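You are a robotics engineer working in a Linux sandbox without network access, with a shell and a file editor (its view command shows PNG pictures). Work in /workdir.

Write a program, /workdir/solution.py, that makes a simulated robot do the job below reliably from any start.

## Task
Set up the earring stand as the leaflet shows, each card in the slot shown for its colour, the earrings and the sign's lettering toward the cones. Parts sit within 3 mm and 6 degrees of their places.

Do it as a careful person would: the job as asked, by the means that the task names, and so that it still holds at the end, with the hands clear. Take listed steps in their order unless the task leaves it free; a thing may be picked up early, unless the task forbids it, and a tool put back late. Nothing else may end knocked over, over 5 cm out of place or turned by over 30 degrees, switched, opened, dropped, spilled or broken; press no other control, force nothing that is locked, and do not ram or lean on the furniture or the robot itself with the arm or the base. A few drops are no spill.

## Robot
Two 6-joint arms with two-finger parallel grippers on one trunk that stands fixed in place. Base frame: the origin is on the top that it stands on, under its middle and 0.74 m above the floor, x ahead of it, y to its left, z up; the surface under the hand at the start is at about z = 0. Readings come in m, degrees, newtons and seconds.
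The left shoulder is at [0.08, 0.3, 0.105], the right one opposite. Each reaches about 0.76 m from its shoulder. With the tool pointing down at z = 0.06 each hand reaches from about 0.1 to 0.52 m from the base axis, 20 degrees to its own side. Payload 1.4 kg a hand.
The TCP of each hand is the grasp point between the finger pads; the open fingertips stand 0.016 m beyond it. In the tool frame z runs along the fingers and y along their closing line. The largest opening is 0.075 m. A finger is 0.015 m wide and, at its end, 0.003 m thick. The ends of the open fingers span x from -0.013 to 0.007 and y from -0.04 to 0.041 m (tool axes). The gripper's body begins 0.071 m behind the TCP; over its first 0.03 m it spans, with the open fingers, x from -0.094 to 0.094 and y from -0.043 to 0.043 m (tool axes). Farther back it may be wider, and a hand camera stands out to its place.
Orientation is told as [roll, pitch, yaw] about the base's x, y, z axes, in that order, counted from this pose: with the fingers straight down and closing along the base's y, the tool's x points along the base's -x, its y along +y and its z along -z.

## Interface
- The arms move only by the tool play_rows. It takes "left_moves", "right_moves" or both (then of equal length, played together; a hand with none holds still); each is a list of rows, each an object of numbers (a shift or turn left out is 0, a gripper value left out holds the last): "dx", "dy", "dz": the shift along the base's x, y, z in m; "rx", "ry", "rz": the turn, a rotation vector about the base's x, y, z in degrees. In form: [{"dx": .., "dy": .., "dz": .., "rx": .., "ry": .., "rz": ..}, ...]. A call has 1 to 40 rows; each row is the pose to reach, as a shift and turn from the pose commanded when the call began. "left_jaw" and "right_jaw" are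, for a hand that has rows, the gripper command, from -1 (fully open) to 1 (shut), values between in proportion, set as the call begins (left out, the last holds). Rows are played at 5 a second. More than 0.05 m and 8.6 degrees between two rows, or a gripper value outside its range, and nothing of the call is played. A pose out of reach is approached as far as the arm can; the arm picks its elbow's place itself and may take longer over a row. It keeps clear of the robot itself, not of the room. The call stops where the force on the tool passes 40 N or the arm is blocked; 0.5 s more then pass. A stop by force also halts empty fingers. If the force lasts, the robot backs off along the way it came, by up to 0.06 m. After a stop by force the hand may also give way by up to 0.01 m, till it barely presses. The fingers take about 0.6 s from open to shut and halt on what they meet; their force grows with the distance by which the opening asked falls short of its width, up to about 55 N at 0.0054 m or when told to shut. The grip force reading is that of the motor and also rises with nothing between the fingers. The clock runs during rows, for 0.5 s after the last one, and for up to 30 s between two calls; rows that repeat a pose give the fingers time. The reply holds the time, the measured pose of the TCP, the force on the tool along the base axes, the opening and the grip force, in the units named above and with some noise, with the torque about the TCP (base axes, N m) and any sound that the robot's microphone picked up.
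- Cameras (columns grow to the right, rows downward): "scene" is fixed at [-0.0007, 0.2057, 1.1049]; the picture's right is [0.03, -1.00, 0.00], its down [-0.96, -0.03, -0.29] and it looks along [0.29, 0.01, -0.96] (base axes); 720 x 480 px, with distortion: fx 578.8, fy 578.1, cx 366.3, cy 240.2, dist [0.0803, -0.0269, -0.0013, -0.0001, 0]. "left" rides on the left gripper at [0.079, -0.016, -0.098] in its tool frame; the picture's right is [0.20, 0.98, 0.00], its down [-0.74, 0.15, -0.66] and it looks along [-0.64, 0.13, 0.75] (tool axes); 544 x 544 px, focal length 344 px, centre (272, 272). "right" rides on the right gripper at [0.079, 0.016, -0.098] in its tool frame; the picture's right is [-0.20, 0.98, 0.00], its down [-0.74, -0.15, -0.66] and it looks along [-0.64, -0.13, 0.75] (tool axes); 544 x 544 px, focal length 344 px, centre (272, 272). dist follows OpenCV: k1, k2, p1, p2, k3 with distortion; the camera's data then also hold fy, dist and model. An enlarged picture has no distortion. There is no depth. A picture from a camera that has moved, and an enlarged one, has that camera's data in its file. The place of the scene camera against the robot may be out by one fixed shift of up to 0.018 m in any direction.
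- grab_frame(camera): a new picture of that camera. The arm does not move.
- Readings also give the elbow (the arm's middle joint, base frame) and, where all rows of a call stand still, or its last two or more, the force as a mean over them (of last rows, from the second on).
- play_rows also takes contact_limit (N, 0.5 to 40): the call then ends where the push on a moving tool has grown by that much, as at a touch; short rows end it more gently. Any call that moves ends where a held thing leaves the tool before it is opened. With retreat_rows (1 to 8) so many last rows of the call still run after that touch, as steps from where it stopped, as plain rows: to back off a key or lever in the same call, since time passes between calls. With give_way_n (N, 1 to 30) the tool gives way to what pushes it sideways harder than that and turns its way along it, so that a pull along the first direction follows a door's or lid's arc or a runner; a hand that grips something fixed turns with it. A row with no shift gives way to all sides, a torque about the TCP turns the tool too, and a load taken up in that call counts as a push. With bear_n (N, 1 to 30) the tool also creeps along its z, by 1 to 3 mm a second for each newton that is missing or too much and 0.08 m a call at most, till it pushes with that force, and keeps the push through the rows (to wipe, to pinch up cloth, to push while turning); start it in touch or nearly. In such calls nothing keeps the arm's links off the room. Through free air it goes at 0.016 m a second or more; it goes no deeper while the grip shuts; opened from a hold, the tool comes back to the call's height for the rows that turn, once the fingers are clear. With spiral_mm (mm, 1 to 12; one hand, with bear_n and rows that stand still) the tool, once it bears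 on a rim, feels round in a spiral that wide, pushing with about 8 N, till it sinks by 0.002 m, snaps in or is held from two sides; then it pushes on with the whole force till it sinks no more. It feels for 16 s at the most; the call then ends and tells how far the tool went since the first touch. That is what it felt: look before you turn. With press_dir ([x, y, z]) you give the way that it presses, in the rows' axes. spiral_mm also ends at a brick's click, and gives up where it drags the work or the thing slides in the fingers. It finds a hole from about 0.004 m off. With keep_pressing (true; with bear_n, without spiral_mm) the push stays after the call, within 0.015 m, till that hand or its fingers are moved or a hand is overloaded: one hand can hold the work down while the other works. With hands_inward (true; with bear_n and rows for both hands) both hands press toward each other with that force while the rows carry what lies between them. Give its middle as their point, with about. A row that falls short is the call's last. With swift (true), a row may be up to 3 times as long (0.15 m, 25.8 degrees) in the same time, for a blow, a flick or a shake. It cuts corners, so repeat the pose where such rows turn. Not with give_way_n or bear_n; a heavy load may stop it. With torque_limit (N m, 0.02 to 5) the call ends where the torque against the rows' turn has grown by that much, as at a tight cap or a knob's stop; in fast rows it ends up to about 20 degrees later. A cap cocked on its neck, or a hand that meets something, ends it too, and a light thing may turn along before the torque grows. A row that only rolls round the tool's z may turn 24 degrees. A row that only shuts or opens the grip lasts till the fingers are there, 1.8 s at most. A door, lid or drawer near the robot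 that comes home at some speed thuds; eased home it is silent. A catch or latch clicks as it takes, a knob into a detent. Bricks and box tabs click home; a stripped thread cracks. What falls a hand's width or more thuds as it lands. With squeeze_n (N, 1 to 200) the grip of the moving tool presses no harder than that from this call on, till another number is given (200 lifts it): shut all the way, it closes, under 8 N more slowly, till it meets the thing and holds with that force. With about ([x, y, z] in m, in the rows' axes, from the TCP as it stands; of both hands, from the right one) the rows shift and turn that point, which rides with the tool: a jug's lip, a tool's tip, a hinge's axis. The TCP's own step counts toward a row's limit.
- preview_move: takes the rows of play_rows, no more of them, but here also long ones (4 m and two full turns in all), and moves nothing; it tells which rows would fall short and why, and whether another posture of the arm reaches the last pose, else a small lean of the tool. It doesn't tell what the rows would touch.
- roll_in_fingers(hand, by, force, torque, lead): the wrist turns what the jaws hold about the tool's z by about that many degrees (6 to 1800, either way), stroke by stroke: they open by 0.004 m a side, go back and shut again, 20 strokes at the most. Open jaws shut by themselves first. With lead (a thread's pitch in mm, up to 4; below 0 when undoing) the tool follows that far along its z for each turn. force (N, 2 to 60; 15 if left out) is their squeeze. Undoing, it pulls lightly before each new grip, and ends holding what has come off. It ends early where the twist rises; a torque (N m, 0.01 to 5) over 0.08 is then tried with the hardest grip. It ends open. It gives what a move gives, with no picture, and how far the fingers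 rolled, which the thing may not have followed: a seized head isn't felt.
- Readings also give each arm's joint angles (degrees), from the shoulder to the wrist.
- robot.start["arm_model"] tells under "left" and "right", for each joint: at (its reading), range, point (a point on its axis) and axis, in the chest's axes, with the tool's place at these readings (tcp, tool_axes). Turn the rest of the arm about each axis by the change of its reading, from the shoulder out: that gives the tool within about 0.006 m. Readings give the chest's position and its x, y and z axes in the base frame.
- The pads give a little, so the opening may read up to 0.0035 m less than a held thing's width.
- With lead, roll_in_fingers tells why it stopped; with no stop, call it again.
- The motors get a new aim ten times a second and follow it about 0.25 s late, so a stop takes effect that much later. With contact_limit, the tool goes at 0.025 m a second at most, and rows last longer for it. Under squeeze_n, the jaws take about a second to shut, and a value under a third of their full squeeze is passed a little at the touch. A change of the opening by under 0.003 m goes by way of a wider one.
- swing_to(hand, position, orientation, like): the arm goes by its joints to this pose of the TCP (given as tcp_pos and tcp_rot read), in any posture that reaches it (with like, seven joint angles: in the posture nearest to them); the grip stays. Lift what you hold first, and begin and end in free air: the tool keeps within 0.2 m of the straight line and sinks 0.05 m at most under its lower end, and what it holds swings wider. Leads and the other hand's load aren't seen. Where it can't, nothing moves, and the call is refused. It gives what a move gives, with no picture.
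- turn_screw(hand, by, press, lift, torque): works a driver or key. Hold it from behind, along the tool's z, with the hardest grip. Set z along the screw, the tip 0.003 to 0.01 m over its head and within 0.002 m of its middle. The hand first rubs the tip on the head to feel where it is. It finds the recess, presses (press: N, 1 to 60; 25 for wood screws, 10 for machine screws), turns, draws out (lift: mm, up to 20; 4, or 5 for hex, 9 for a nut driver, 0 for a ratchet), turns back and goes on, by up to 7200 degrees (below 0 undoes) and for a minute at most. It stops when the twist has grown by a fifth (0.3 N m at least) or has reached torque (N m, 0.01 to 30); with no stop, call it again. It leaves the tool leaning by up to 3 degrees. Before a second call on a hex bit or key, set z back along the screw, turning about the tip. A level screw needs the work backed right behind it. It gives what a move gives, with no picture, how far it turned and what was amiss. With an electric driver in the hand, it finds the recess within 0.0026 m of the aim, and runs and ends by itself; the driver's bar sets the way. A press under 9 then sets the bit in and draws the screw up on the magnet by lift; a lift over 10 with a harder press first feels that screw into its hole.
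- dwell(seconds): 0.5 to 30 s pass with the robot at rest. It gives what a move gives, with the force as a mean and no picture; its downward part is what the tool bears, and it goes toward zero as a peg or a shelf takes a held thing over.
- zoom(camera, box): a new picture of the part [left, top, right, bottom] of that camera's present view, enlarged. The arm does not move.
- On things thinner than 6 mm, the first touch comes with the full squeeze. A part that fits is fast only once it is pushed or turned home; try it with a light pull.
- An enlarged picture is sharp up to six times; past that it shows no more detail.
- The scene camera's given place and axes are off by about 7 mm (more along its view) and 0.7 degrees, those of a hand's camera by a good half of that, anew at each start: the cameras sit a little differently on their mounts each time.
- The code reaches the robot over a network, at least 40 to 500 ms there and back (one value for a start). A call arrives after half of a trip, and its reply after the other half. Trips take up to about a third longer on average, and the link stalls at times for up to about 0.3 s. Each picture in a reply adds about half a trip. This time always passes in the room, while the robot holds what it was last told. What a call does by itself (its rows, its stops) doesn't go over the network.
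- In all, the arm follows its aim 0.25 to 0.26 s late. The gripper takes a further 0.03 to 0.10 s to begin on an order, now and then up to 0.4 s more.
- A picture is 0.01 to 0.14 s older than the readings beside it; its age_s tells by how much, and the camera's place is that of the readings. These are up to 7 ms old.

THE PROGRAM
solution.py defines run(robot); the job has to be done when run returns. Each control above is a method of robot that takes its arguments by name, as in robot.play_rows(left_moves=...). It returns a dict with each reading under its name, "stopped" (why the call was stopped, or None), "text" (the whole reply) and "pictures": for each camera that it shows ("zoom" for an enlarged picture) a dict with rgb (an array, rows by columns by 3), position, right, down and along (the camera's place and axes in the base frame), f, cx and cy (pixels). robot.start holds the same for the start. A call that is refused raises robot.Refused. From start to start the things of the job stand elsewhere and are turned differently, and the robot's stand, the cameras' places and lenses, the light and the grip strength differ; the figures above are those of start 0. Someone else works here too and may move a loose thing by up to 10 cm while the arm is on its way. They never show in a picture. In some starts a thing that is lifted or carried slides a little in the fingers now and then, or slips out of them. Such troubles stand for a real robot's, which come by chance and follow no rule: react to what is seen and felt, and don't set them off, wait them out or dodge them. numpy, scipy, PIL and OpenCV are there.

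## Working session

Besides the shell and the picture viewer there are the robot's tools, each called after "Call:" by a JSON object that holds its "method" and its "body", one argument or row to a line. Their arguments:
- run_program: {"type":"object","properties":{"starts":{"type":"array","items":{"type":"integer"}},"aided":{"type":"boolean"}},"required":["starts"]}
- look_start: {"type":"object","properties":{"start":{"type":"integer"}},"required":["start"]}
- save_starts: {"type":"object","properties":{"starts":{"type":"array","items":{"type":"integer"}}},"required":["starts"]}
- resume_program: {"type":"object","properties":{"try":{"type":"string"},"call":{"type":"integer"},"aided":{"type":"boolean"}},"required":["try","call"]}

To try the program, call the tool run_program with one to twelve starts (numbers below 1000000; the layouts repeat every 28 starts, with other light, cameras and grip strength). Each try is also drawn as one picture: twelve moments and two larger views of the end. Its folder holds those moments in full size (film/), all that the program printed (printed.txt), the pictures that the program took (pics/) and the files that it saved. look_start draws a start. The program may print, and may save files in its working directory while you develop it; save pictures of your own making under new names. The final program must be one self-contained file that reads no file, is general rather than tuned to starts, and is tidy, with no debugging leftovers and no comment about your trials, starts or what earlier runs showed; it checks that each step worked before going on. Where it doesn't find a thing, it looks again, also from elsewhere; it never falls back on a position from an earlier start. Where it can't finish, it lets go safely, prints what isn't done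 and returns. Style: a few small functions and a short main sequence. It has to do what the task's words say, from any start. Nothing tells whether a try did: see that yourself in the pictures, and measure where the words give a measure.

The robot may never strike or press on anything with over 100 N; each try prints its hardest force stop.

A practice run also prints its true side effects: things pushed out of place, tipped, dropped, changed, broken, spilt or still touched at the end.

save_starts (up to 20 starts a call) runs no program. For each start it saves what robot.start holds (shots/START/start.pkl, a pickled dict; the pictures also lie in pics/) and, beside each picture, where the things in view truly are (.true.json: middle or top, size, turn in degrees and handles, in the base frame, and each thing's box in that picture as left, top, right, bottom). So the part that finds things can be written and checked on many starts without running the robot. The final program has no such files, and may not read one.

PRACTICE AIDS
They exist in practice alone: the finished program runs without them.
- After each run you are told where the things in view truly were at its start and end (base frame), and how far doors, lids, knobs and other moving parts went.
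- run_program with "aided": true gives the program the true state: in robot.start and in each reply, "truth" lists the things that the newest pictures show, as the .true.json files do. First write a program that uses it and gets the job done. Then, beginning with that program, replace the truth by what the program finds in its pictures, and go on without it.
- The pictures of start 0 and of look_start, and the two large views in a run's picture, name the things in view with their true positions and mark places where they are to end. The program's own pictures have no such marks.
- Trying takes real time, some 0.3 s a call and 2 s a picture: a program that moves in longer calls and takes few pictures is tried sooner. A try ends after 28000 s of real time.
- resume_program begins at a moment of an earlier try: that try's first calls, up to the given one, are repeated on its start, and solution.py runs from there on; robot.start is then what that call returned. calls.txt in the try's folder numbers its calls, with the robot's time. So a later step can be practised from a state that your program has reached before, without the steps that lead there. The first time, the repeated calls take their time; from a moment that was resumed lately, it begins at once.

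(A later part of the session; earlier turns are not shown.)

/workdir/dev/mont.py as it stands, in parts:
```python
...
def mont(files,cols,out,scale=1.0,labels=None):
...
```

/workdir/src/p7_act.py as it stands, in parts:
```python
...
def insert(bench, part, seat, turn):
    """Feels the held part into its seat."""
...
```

```bash
cd /workdir/runs/009_start9; ls; cut -c1-210 printed.txt | head -150
```

```text
calls.txt
film
film.png
ov001.jpg
ov002.jpg
ov003.jpg
ov004.jpg
ov005.jpg
ov006.jpg
ov007.jpg
ov008.jpg
ov009.jpg
ov010.jpg
ov011.jpg
ov012.jpg
ov013.jpg
ov014.jpg
ov015.jpg
ov016.jpg
ov017.jpg
ov018.jpg
ov019.jpg
ov020.jpg
ov021.jpg
ov022.jpg
ov023.jpg
ov024.jpg
ov025.jpg
ov026.jpg
ov027.jpg
ov028.jpg
ov029.jpg
ov030.jpg
ov031.jpg
ov032.jpg
ov033.jpg
pics
printed.txt
solution.py
views.pkl
[0|2|4] dict_values([np.float64(0.8226415094184409), np.float64(0.8647686832586334)])
[0|3|4] dict_values([np.float64(0.8561643835469829), np.float64(0.9077490774740267)])
[1|9|4]      l 9  lag [ 0.84  0.27 -0.71  0.06  0.25  0.14] F [2.2, 0.2, 0.5] op 75.1 0   
[2|13|4]      l 9  lag [ 0.28 -0.4  -1.51  0.    0.2  -0.2 ] F [0.5, 0.5, -0.1] op 75.1 0   
[3|16|4]      r 9  lag [ 0.71 -0.05 -0.51 -0.04  0.4   0.1 ] F [0.6, 0.5, -1.5] op 74.8 0   
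[4|19|4]      r 9  lag [ 0.18 -0.3  -1.11 -0.    0.5   0.1 ] F [0.4, 0.2, -1.1] op 74.8 0   
[5|25|4]      l 17  lag [ 0.93 -1.27 -0.4  -0.02  0.12 -0.01] F [-0.1, 0.2, 1.5] op 75.1 0   
[6|31|4]      r 17  lag [-0.57  0.07  1.3   0.17  0.12 -0.1 ] F [0.2, 0.3, 0.1] op 74.8 0   
[7|37|8]   ov1 scene plin76 part80 card95 leaf78 side71 side79 rail99 rail77 sign68 yell100 blue100 oran100 blac100 red 100 whit53 gree100 pink53 
[8|49|8]      l 20  lag [-0.62  0.33 -1.81  0.08  0.17 -0.13] F [-0.2, -0.6, 0.0] op 75.1 0   
[9|52|10]   ov2 left plin93 part76 side89 rail97 rail69 sign98 
[10|61|10]      l 20  lag [ 1.33  1.04  0.62 -0.19 -0.17  0.18] F [1.2, 0.1, -0.3] op 75.1 0   
[11|65|12]   ov3 left plin89 part0 card90 rail86 oran71 blac70 gree67 cone96 
[12|73|12]      l 21  lag [-0.03  0.81 -1.32 -0.05  0.21  0.12] F [-1.6, 0.3, -0.4] op 75.1 0   
[13|75|12]      l 2  lag [ 0.89  0.74 -0.71  0.02  0.06  0.07] F [-0.8, 0.8, -0.2] op 75.1 0   
[14|78|13]   ov4 left plin78 card87 cone78 blac97 red 81 gree81 
[15|86|14]      l 14  lag [ 0.72 -0.17  0.11 -0.33  0.18 -0.12] F [0.1, 1.1, 0.0] op 75.1 0   
[16|89|15]   ov5 left leaf0 part86 side90 side74 rail91 rail55 sign92 
[17|98|15]      l 23  lag [ 0.13 -0.42  0.17 -0.04  0.29 -0.27] F [0.1, -0.4, -0.6] op 75.1 0   
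[18|101|15]      l 7  lag [ 0.63 -0.47 -0.3  -0.2   0.08 -0.19] F [-0.2, 0.5, -0.3] op 75.1 0   
[19|108|15]      r 19  lag [-0.6  -0.87 -1.83 -0.01  0.16 -0.16] F [1.1, 0.1, 0.7] op 74.8 0   
[20|112|17]   ov6 right plin98 card95 yell74 blue81 oran79 blac77 red 77 gree92 whit70 pink58 
[21|119|18]      r 23  lag [-0.93 -1.08  0.58  0.16 -0.14 -0.02] F [0.0, 0.2, 1.0] op 74.8 0   
[22|122|19]   ov7 right plin92 part44 card97 side68 sign87 oran59 cone68 
[23|133|19]      r 14  lag [-0.03 -0.36 -0.52 -0.51  0.13  0.05] F [0.6, 0.1, -0.4] op 74.8 0   
[24|137|20]   ov8 right plin91 part77 card93 side86 side83 rail97 rail84 sign63 
[25|151|21]      r 23  lag [-0.69  1.9  -0.25  0.39 -0.03 -0.43] F [0.0, 0.5, -0.5] op 74.8 0   
[26|155|21]      r 5  lag [-0.66  0.03 -0.68  0.42  0.08 -0.2 ] F [0.4, -0.2, 1.1] op 74.8 0   
[27|158|22]   ov9 right plin99 card95 yell82 oran86 blac96 red 86 whit80 gree92 pink62 
[28|171|22]      r 22  lag [-1.6   0.43  0.23 -0.02  0.38 -0.  ] F [-0.3, 1.4, -0.1] op 74.8 0   
[29|178|22]      r 14  lag [ 0.33  0.27 -0.3  -0.12  0.25 -0.08] F [0.5, 0.0, 0.2] op 74.8 0   
[29|179|23] ROUTE side ['left'] 2.7009780941891153
[29|179|23] TAKE side left at [  0. -54.  24.] z [ 0.    0.26 -0.97] x [-0.   -0.97 -0.26]
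[30|183|23]      l 1 {'left_jaw': 0.1466666666666666} lag [ 0.13  0.03 -0.7  -0.17  0.12  0.1 ] F [-0.1, -0.1, 0.2] op 32.4 0   
[31|197|23]      l 33  lag [ 1.82  0.53  1.83 -0.08 -0.34 -0.33] F [0.7, 0.1, 0.3] op 32.4 0   
[32|201|24]   ov10 left leaf0 part46 *side78 rail92 rail38 sign97 
[33|209|25]      l 10  lag [ 0.75 -1.28  2.45 -0.03 -0.41 -0.23] F [2.3, -0.6, 0.5] op 32.4 0   
[34|212|25]      l 1  lag [ 0.47 -0.18  0.64  0.02 -0.1  -0.07] F [1.8, -0.1, 0.3] op 32.4 0   
[35|214|25]      l 1  lag [ 1.06  0.64 -0.79 -0.02 -0.08 -0.02] F [2.0, -1.6, 0.4] op 32.4 0   
[36|216|25]      l 1  lag [ 1.18  0.5  -2.58  0.02  0.12  0.03] F [0.4, 0.1, -0.4] op 32.4 0   
[37|221|25]      l 1 {'left_jaw': 1.0, 'squeeze_n': 40} lag [ 0.88  0.3  -1.38  0.02  0.02  0.  ] F [-1.3, 0.2, -0.3] op 5.4 50   
[38|227|25]      l 5  lag [ 0.86 -0.19 -4.72  0.02  0.42  0.  ] F [-0.5, -0.1, -0.7] op 5.4 50   
[39|231|26]   ov11 left plin81 leaf0 part29 rail98 rail56 sign95 *side86 
[40|237|27]   ov12 scene plin24 part51 side85 *side86 rail95 sign89 
[40|237|27] INSERT side
[41|257|27]      l 22  lag [-0.94  1.29 -0.74  0.19  0.36  0.12] F [1.0, -0.3, 0.1] op 5.4 50 rel [-23.91  22.11  27.55  -0.7   -0.8    7.59]  
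[42|260|28]   ov13 left plin79 leaf61 part84 card85 *side64 cone61 oran74 gree86 rel [-24.02  22.77  26.3   -0.7   -0.7    7.49]
[43|270|28]      l 5  lag [-0.82  1.62 -0.83  0.28  0.34  0.29] F [0.2, -0.2, -0.8] op 5.4 50 rel [-1.87 -1.25 21.96 -0.39  0.23  0.3 ]  
[44|273|29]   ov14 left plin93 part90 card85 *side73 oran79 blac77 gree96 pink50 rel [-2.8  -1.06 21.29 -0.37  0.46  0.28]
[45|279|30]   ov15 scene plin80 part4 card84 *side97 rail69 cone79 yell65 blue68 blac68 red 59 whit65 gree73 pink26 rel [-2.93 -0.91 21.1  -0.39  0.57  0.38]
[46|284|30]      l 1  lag [-0.97  1.27 -1.54  0.48  0.34  0.34] F [-0.5, 2.4, -1.1] op 5.4 50 rel [ 0.33 -0.08 20.42  0.    0.18  0.05]  
[47|291|30]      l 4  lag [ 1.23  0.97  3.08  0.08  0.06 -0.07] F [0.0, -2.0, 2.4] op 5.4 50 rel [ 1.2   2.11 15.88  0.27 -0.24 -0.39]  
[48|296|30]      l 3  lag [-0.77  1.17 -2.14  0.48  0.24 -0.26] F [-0.4, 0.0, -0.6] op 5.4 50 rel [ 0.62 -0.24 22.79  0.    0.27 -0.57]  
[49|300|30]      l 1  lag [-0.52  0.99 -3.08  0.55  0.11 -0.39] F [0.2, 0.3, -0.4] op 5.4 50 rel [ 0.77  0.64 20.43  0.2  -0.04 -0.18]  
[50|304|30]      l 1  lag [-0.29  0.61 -2.69  0.51  0.3  -0.26] F [0.6, -0.4, 0.2] op 5.4 50 rel [-0.37 -0.42 20.94 -0.3   0.06  0.13]  
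[51|307|30]      l 1  lag [-0.58  0.43 -2.61  0.49  0.61 -0.18] F [-0.1, -1.1, 0.6] op 5.4 50 rel [ 0.36 -0.21 20.92 -0.26 -0.11  0.1 ]  
[52|310|30]      l 1  lag [-0.69  0.6  -3.03  0.66  0.37 -0.1 ] F [1.4, -0.2, -0.8] op 5.4 49 rel [-0.29  0.38 21.02  0.32  0.15  0.07]  
[53|315|30]      l 4  lag [ 1.41  0.    1.13  0.07 -0.11  0.03] F [2.0, -1.6, 2.7] op 5.4 49 rel [ 0.26  2.59 15.33  0.82 -0.43  0.18]  
[54|320|30]      l 3  lag [ 0.71  1.7  -3.23  0.65  0.07 -0.  ] F [-0.8, 0.4, -0.9] op 5.4 49 rel [-1.97  1.35 23.95  0.54  0.26  0.16]  
[55|323|30]      l 1  lag [ 0.31  0.76 -1.03  0.23  0.05  0.09] F [-0.4, -0.3, -0.8] op 5.4 50 rel [ 1.54  0.05 23.22  0.06 -0.54  0.08]  
[56|326|30]      l 1  lag [ 0.18  0.51 -0.14 -0.13  0.01  0.22] F [0.1, -0.5, -0.2] op 5.4 50 rel [ 0.36  0.34 22.1   0.1  -0.38  0.14]  
[57|329|30]      l 1  lag [-0.03  0.79 -0.55  0.06  0.12 -0.07] F [-0.7, 0.1, -0.4] op 5.4 50 rel [-0.79 -0.29 20.33 -0.19  0.3  -0.25]  
[58|332|30]      l 1  lag [-0.43  0.45 -0.72  0.27  0.09 -0.15] F [1.1, -1.1, -0.6] op 5.4 50 rel [ 0.2   0.09 20.9   0.04  0.23 -0.13]  
[59|336|30]      l 4  lag [ 1.37  0.45  3.32  0.06 -0.3   0.09] F [0.7, -2.6, 3.0] op 5.4 50 rel [ 0.57  2.35 15.62  0.52 -0.09  0.08]  
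[60|340|30]      l 3  lag [-0.43  1.15 -2.52  0.37  0.19  0.07] F [0.0, 0.5, -1.2] op 5.4 50 rel [-0.54 -0.2  22.07 -0.09  0.29  0.09]  
[61|342|30]   ov16 left plin93 part92 card84 *side71 oran75 blac88 gree100 pink54 rel [ 0.35 -0.33 21.87 -0.05  0.23 -0.06]
[62|347|31]   ov17 scene plin79 part5 card84 *side95 rail75 cone72 yell65 blue67 blac63 red 60 whit60 gree71 pink21 rel [ 0.3  -0.27 21.82 -0.04  0.25 -0.02]
[63|352|31]      l 1  lag [ 0.32  1.02 -2.9   0.43  0.22  0.  ] F [-0.4, -1.4, -0.5] op 5.4 50 rel [ 1.13  0.29 20.75 -0.   -0.03 -0.04]  
[64|354|31]      l 1  lag [ 0.7   0.23 -3.14  0.4   0.22 -0.04] F [1.2, -0.5, -0.4] op 5.4 50 rel [ 1.24  0.01 20.74 -0.   -0.02 -0.05]  
[65|356|32]      l 1  lag [-0.11  1.05 -3.68  0.58  0.32 -0.14] F [0.6, -0.8, 0.6] op 5.4 50 rel [-0.39 -1.29 20.37 -0.11  0.19 -0.08]  
[66|358|32]      l 1  lag [-0.83  1.99 -4.26  0.78  0.41 -0.22] F [0.7, -0.7, 0.3] op 5.4 50 rel [-0.39 -1.29 20.37 -0.11  0.19 -0.08]  
[67|362|32]      l 4  lag [ 0.57 -0.51  0.29  0.19  0.03 -0.19] F [1.5, -2.4, 1.2] op 5.4 50 rel [ 2.1   0.54 15.77  0.33 -0.38 -0.06]  
[68|366|32]      l 3  lag [ 0.07  1.99 -4.86  0.77  0.32 -0.12] F [-0.3, 1.5, -1.5] op 5.4 50 rel [-0.78 -0.57 22.78 -0.02  0.26  0.01]  
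[69|368|32]      l 1  lag [ 0.15  1.37 -3.93  0.37  0.35 -0.11] F [0.1, -0.2, 0.3] op 5.4 50 rel [ 1.6  -0.21 22.   -0.   -0.49  0.  ]  
[70|371|32]      l 1  lag [-0.6   1.21 -2.92  0.16  0.26 -0.13] F [0.2, -2.8, 0.3] op 5.4 50 rel [ 0.14 -0.72 22.07  0.12 -0.12  0.01]  
[71|373|32]      l 1  lag [-0.56  1.48 -0.64  0.22  0.34 -0.06] F [0.0, 0.5, -0.7] op 5.4 50 rel [ 0.06 -0.62 23.16 -0.11  0.06  0.06]  
[72|375|32]      l 1  lag [-0.52  0.76 -0.29  0.19  0.26 -0.03] F [-0.1, 0.2, -0.8] op 5.4 50 rel [ 1.3   0.23 21.61  0.15 -0.09  0.04]  
[73|378|32]      l 4  lag [ 0.68  0.66  3.83  0.08 -0.14  0.04] F [0.8, 0.0, 0.7] op 5.4 50 rel [ 1.18  1.6  15.37  0.55 -0.18  0.09]  
[74|380|32]      l 3  lag [ 0.28  1.76 -2.69  0.47  0.05  0.05] F [-0.2, 0.1, -0.6] op 5.4 50 rel [-0.27  0.81 22.32  0.31  0.27  0.11]  
[75|381|32]      l 1  lag [ 0.82  1.26 -2.18  0.55  0.04  0.13] F [0.9, -0.6, 0.9] op 5.4 50 rel [ 0.63  0.08 21.6  -0.01 -0.02  0.07]  
[76|383|32]      l 1  lag [ 0.44  0.93 -3.25  0.72  0.15  0.15] F [1.0, -0.8, 0.0] op 5.4 49 rel [-0.   -0.61 19.92 -0.1   0.15  0.04]  
[77|385|32]      l 1  lag [-1.21  0.99 -4.27  0.5   0.36 -0.03] F [-1.8, 0.2, -1.5] op 5.4 50 rel [-0.09 -2.02 19.69 -0.21 -0.23 -0.1 ]  
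[78|387|32]      l 1  lag [-2.8   0.65 -2.55  0.27  0.59 -0.14] F [-0.9, 2.1, -0.8] op 5.4 50 rel [-0.05 -2.18 22.32 -0.25 -0.15 -0.1 ]  
[79|389|32]      l 4  lag [-1.1  -0.25  2.87 -0.12  0.4  -0.05] F [0.8, -0.3, 2.6] op 5.4 50 rel [ 1.25 -0.4  16.54 -0.01 -0.62 -0.03]  
[80|392|32]      l 3  lag [-0.9   0.55 -1.85  0.27  0.59 -0.04] F [0.4, 0.0, -0.9] op 5.4 50 rel [ 0.13 -0.58 26.12 -0.26 -0.17 -0.01]  
[81|394|32]   ov18 left plin94 part92 card85 *side70 oran81 blac81 gree100 pink61 rel [ 0.39 -0.99 26.12 -0.23 -0.15 -0.12]
[82|398|33]   ov19 scene plin82 part4 card85 *side92 rail78 cone84 yell65 blue67 blac68 red 61 whit64 gree78 pink21 rel [ 0.37 -0.96 26.09 -0.21 -0.14 -0.1 ]
[83|401|33]      l 1  lag [-0.85 -0.1  -2.23  0.22  0.3  -0.12] F [0.9, -0.7, -0.7] op 5.4 50 rel [ 0.17  1.06 21.07  0.37 -0.09 -0.08]  
[84|403|33]      l 1  lag [-0.23  0.51 -1.44  0.41  0.22 -0.2 ] F [0.5, -0.7, -0.9] op 5.4 50 rel [-1.65  0.7  21.69 -0.01  0.24 -0.09]  
[85|404|33]      l 1  lag [-0.42  0.58 -1.8   0.46  0.23  0.05] F [0.5, 0.1, -1.0] op 5.4 50 rel [-0.92  0.69 20.83  0.05 -0.    0.23]  
[86|406|33]      l 1  lag [-0.2   0.08 -2.92  0.36  0.2  -0.14] F [0.1, 0.0, -0.6] op 5.4 50 rel [-0.09  0.67 19.87  0.02 -0.12 -0.14]  
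[87|409|33]      l 3  lag [ 0.9  -1.12 -0.03 -0.04 -0.29 -0.05] F [0.0, 1.0, -0.5] op 5.4 50 rel [ 0.78  2.35 14.26  0.56 -0.46 -0.06]  
[88|410|33]      l 2  lag [-0.1   0.98 -2.92  0.54 -0.01 -0.08] F [0.8, 0.4, -0.2] op 5.4 50 rel [-1.63  0.92 22.94  0.21  0.17 -0.07]  
[89|413|33]      l 1  lag [-0.9   0.21 -0.82  0.33 -0.02 -0.25] F [-0.7, 3.0, -1.6] op 5.4 50 rel [ 1.28  0.55 23.08 -0.02 -0.24 -0.14]  
[90|414|33]      l 1  lag [-0.37  0.08  0.14  0.09  0.01 -0.19] F [-0.4, -0.6, -0.8] op 5.4 50 rel [ 1.13  1.36 22.06  0.02 -0.31 -0.03]  
[91|416|33]      l 1  lag [ 0.06  0.26  0.45 -0.13  0.09 -0.2 ] F [0.7, -1.2, -0.9] op 5.4 50 rel [ 0.19  1.52 21.2  -0.09 -0.22  0.02]  
[92|420|33]      l 4  lag [ 1.46  0.06  0.32 -0.33 -0.2  -0.06] F [0.7, -1.0, 0.4] op 5.4 50 rel [-0.03  3.25 11.11  0.25 -0.39  0.15]  
[93|423|33]      l 4  lag [ 1.06 -0.74  3.22 -0.42 -0.2  -0.18] F [-0.5, -0.1, 3.8] op 5.4 50 rel [ 0.57  3.17  0.7   0.24 -0.5   0.07]  
[94|425|33]      l 1 {'left_jaw': 0.1466666666666666} lag [ 0.26 -0.34  1.82 -0.03 -0.01 -0.27] F [0.1, 0.8, 0.1] op 32.0 0 rel [ 0.  0.  0. -0.  0.  0.]  
[95|429|34]      l 9  lag [-0.6   0.35 -2.02  0.41  0.43 -0.28] F [1.1, -2.6, 0.7] op 32.0 0 rel [ 0.  0.  0. -0.  0.  0.]  
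[96|432|34]   ov20 left plin94 leaf11 card85 cone50 yell77 blue100 oran74 blac97 red 100 gree77 pink57 *side75 rel [ 0.28  0.12 -0.01 -0.03 -1.03  0.38]
[97|435|35]   ov21 scene plin70 part32 card91 *side70 rail85 sign84 gree67 rel [ 0.2   0.31 -0.02  0.12 -0.87  0.41]
[97|435|35] ROUTE side ['left'] 1.4265536616787218
[97|435|35] TAKE side left at [ 0. -6. 76.] z [ 0.    0.71 -0.71] x [-0.   -0.71 -0.71]
[98|437|35]      l 1 {'left_jaw': 0.1466666666666666} lag [-0.2   0.35 -2.22  0.41  0.43 -0.28] F [1.3, 0.2, -0.2] op 32.0 0   
[99|445|36]      l 24  lag [ 0.53 -1.67 -2.51 -0.11  0.05 -0.24] F [0.1, -0.6, -0.5] op 32.0 0   
[100|447|37]   ov22 left part55 *side78 rail98 sign93 
[101|451|37]      l 9  lag [ 0.82 -0.43  2.15  0.25 -0.48 -0.36] F [0.2, -0.3, 0.7] op 32.0 0   
[102|453|37]      l 1  lag [ 0.86  0.53  1.    0.3  -0.2  -0.05] F [-2.1, -0.1, -0.6] op 32.0 0   
[103|454|37]      l 1  lag [ 0.29  0.64 -1.3   0.03  0.11  0.09] F [-2.6, -0.1, -0.2] op 32.0 0   
[104|457|37]      l 1 {'left_jaw': 1.0, 'squeeze_n': 40} lag [ 0.69  0.34 -1.2   0.02  0.18 -0.14] F [0.2, -0.1, -0.4] op 5.2 50   
[105|461|37]      l 5  lag [ 0.46  0.69 -3.52  0.02  0.46 -0.16] F [-0.4, 0.1, -0.8] op 5.2 51   
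[106|463|38]   ov23 left part22 rail98 sign98 *side60 
[107|466|38]   ov24 scene part68 *side84 rail57 sign100 
[107|466|38] INSERT side
[108|481|38]      l 32  lag [-0.36 -0.08 -1.96  0.21  0.61 -0.35] F [0.7, -0.6, 0.6] op 5.2 51 rel [ 9.12 20.14 46.44  2.07 -1.85 -0.11]  
[109|483|39]   ov25 left plin100 leaf2 part39 *side66 rail100 sign93 rel [ 9.51 20.34 46.87  2.11 -1.9  -0.11]
[110|487|39]      l 3  lag [ 0.25  0.64 -1.74  0.07  0.38 -0.37] F [-0.1, 1.1, -0.5] op 5.2 51 rel [-0.87 -0.32 21.24 -0.39  0.08 -0.36]  
[111|489|39]   ov26 left plin100 part39 *side78 rail90 sign68 rel [-0.66 -0.64 21.08 -0.47 -0.03 -0.26]
[112|492|41]   ov27 scene plin93 part83 card92 *side81 side57 rail82 rail59 sign99 oran50 gree59 rel [-0.66 -0.69 21.2  -0.37 -0.14 -0.24]
[113|496|41]      l 1  lag [-0.45  0.96 -2.51  0.18  0.82 -0.22] F [-0.3, 1.4, -1.4] op 5.2 52 rel [-0.72 -1.64 20.12 -0.49  0.13  0.17]  
[114|498|41]      l 1  lag [-0.31  1.02 -2.65  0.32  0.81 -0.26] F [1.0, -0.8, 1.0] op 5.2 51 rel [ 0.    0.49 21.1   0.06  0.11 -0.06]  
[115|499|41]      l 1  lag [-0.51  0.57 -1.86  0.29  0.64 -0.37] F [0.0, -1.0, -1.3] op 5.2 51 rel [ 0.43 -0.03 21.69  0.14 -0.01 -0.1 ]  
[116|501|41]      l 1  lag [-0.66  1.36 -1.36  0.34  0.6   0.11] F [-0.4, 0.2, -0.2] op 5.2 51 rel [-0.91 -0.48 21.34  0.02  0.11  0.42]  
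[117|504|41]      l 4  lag [ 0.64  0.66  4.89  0.26  0.   -0.26] F [-1.0, 0.4, 3.5] op 5.2 50 rel [ 0.01  2.03 17.45  0.67  0.01  0.03]  
[118|507|41]      l 3  lag [-0.76  1.06 -3.86  0.62  0.7  -0.1 ] F [-0.4, 1.0, -1.0] op 5.2 51 rel [-1.3  -0.65 21.8  -0.09  0.4   0.26]  
[119|508|41]      l 1  lag [-0.29  1.21 -1.66  0.38  0.5  -0.08] F [0.6, -1.9, 0.6] op 5.2 51 rel [ 1.01  0.84 23.38  0.24 -0.27 -0.15]  
[120|511|41]      l 1  lag [-0.92  0.45 -1.11  0.17  0.46 -0.25] F [0.0, 1.1, -0.3] op 5.2 51 rel [ 0.63 -0.15 21.64  0.06 -0.23 -0.08]  
[121|512|41]      l 1  lag [-0.77  0.91 -1.64  0.01  0.3  -0.26] F [-0.5, 0.4, -0.7] op 5.2 51 rel [-0.03  0.25 20.44  0.16 -0.15 -0.1 ]  
[122|515|41]      l 4  lag [-0.17  0.61  4.62 -0.27 -0.19 -0.26] F [0.1, 0.3, 4.2] op 5.2 51 rel [ 0.38  1.63 17.11  0.67 -0.39 -0.07]  
[123|518|41]      l 3  lag [-0.97  0.81 -3.94  0.29  0.5  -0.37] F [-0.1, 1.2, -0.5] op 5.2 51 rel [-0.92 -0.52 20.84 -0.11  0.19 -0.15]  
[124|520|41]      l 1  lag [-1.08  1.19 -3.11  0.49  0.6  -0.42] F [-0.8, 1.0, -1.1] op 5.2 51 rel [-0.85 -0.18 21.86 -0.1   0.19  0.  ]  
[125|522|41]      l 1  lag [-0.16  1.87 -2.18  0.2   0.49 -0.03] F [-0.3, 0.7, -1.7] op 5.2 51 rel [ 0.43  1.21 22.3   0.19 -0.34  0.3 ]  
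[126|523|41]      l 1  lag [-0.26  1.12 -2.15  0.13  0.51  0.07] F [-0.1, 2.6, -1.1] op 5.2 51 rel [ 0.01  0.11 21.06 -0.02 -0.05  0.24]  
[127|526|41]      l 4  lag [-0.86  1.02  3.73 -0.02  0.02 -0.18] F [-1.1, 0.2, 3.1] op 5.2 52 rel [ 0.32  0.35 16.79  0.49 -0.17 -0.03]  
[128|528|41]      l 3  lag [-0.76  1.22 -2.35  0.19  0.41 -0.06] F [0.6, 0.6, -1.4] op 5.2 51 rel [-0.13 -0.7  23.47  0.02  0.08  0.04]  
[129|530|41]   ov28 left plin99 part42 *side65 rail96 sign68 rel [ 0.94 -0.79 23.97  0.04 -0.07 -0.05]
[130|534|43]   ov29 scene plin93 part84 card90 *side70 side61 rail83 rail61 sign100 oran43 gree61 rel [ 0.97 -0.88 23.98  0.02 -0.05 -0.05]
[131|537|43]      l 1  lag [-0.87  0.25 -0.46  0.06  0.31 -0.08] F [-0.6, -0.4, 0.3] op 5.2 52 rel [ 1.72  0.37 23.19  0.18 -0.17 -0.13]  
[132|540|43]      l 1  lag [-1.97 -0.03 -2.54  0.15  0.44 -0.32] F [0.2, 0.5, -1.5] op 5.2 51 rel [ 0.06 -1.1  18.91 -0.14  0.09 -0.23]  
[133|541|43]      l 1  lag [-1.26  0.9  -3.24  0.25  0.57 -0.45] F [-0.8, 0.4, -1.8] op 5.2 51 rel [-1.32  0.34 20.01 -0.2   0.11 -0.13]  
[134|543|43]      l 1  lag [-0.22  1.3  -3.03  0.38  0.45 -0.18] F [-0.5, 0.4, -0.9] op 5.2 51 rel [-1.6   1.66 21.21  0.12  0.16  0.45]  
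[135|546|43]      l 4  lag [ 1.58 -0.2   1.68 -0.1  -0.25 -0.19] F [1.3, -0.3, 0.4] op 5.2 51 rel [ 0.49  4.83 15.84  0.89 -0.32  0.43]  
[136|549|43]      l 3  lag [-0.62  0.5  -4.13  0.45  0.55 -0.31] F [-0.4, 0.5, -0.8] op 5.2 51 rel [-1.11  1.16 23.04  0.01  0.27  0.34]  
[137|551|43]      l 1  lag [ 0.07  0.42 -2.05  0.37  0.65 -0.02] F [0.9, -0.8, -0.2] op 5.2 51 rel [ 0.26  0.51 23.08 -0.1  -0.09  0.13]  
[138|553|43]      l 1  lag [-0.88  1.07 -3.18  0.27  0.56  0.01] F [1.8, -1.6, 0.3] op 5.2 51 rel [-1.04 -0.32 20.08  0.15 -0.11  0.01]  
[139|555|43]      l 1  lag [-1.24  1.78 -3.59  0.36  0.51  0.04] F [-1.1, 0.0, -0.5] op 5.2 51 rel [-1.81 -0.4  20.38 -0.01  0.13  0.03]  
[140|557|43]      l 1  lag [-1.36  1.73 -3.33  0.42  0.52 -0.1 ] F [0.1, 0.4, -0.8] op 5.2 51 rel [-0.78  0.16 21.24 -0.02  0.06 -0.12]  
[141|560|43]      l 4  lag [-0.66  0.23  2.02  0.28  0.32 -0.15] F [-0.5, 0.6, 3.4] op 5.2 51 rel [ 0.34  1.94 16.67  0.27 -0.11 -0.01]  
[142|562|43]      l 3  lag [-0.96  0.33 -4.03  0.49  0.62 -0.23] F [0.7, -0.4, -1.7] op 5.2 51 rel [-0.17  0.8  23.52 -0.12  0.14 -0.1 ]  
```

View /workdir/runs/009_start9/film.png

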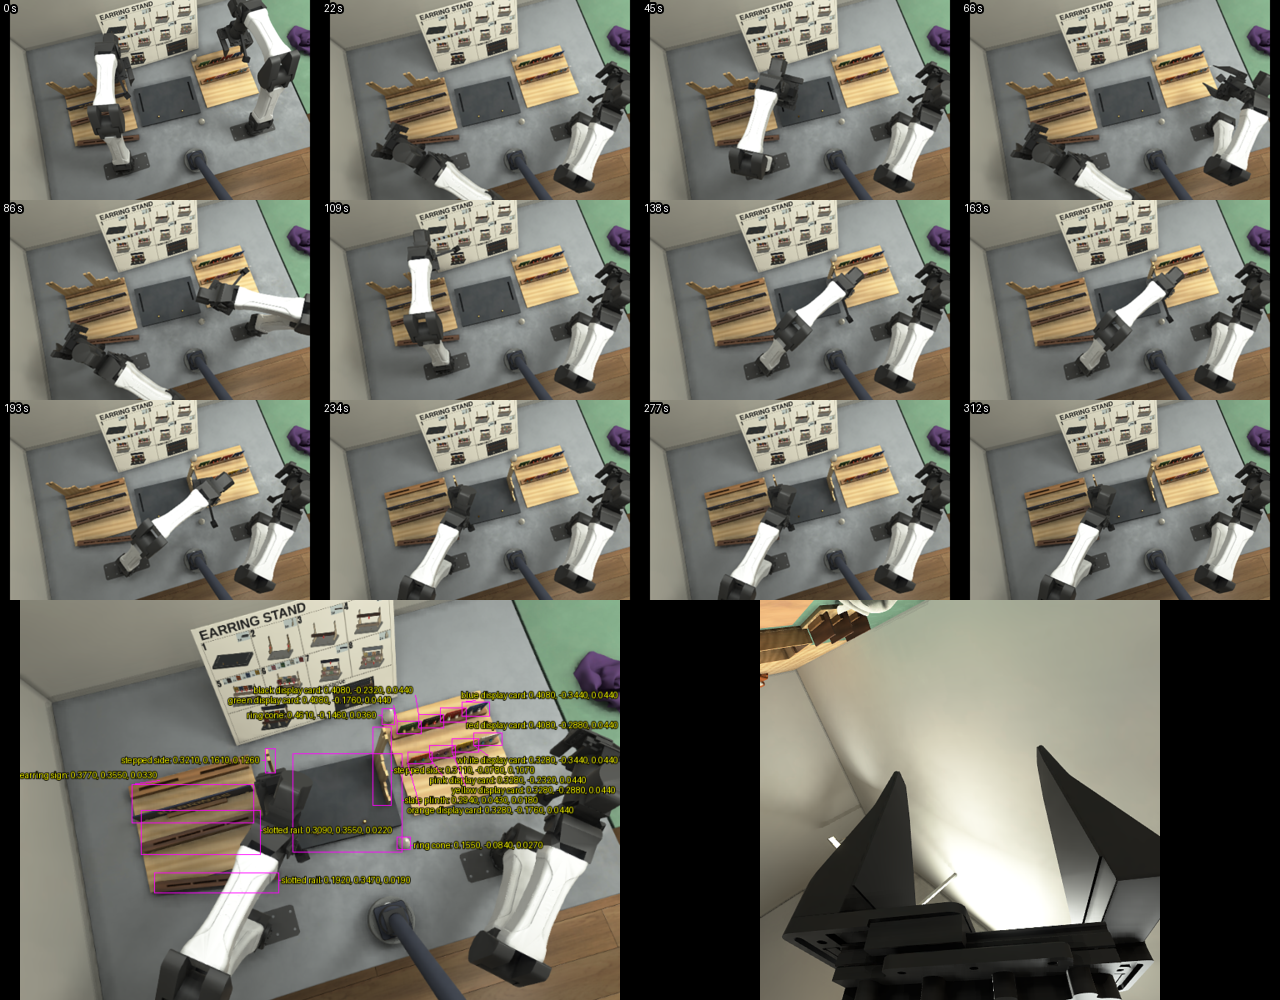

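```bash
cd /workdir/runs/009_start9; cat ../../dev/mont.py; python -c "
import sys;sys.path.insert(0,'/workdir/dev');from mont import mont
mont(['ov011.jpg','ov014.jpg','ov020.jpg','ov026.jpg'],2,'/workdir/v/a.png',1)
mont(['ov012.jpg','ov015.jpg','ov024.jpg','ov027.jpg'],2,'/workdir/v/b.png',0.9)"
```

```text
import cv2,sys,numpy as np
def mont(files,cols,out,scale=1.0,labels=None):
    ims=[cv2.imread(f) if isinstance(f,str) else f for f in files]
    ims=[cv2.resize(i,None,fx=scale,fy=scale,interpolation=cv2.INTER_AREA if scale<1 else cv2.INTER_CUBIC) for i in ims]
    h=max(i.shape[0] for i in ims);w=max(i.shape[1] for i in ims)
    rows=(len(ims)+cols-1)//cols
    M=np.zeros((rows*h,cols*w,3),np.uint8)
    for k,i in enumerate(ims):
        i=i.copy()
        if labels: cv2.putText(i,str(labels[k]),(4,16),0,0.55,(0,0,255),2)
        M[k//cols*h:k//cols*h+i.shape[0],k%cols*w:k%cols*w+i.shape[1]]=i
    cv2.imwrite(out,M)
```

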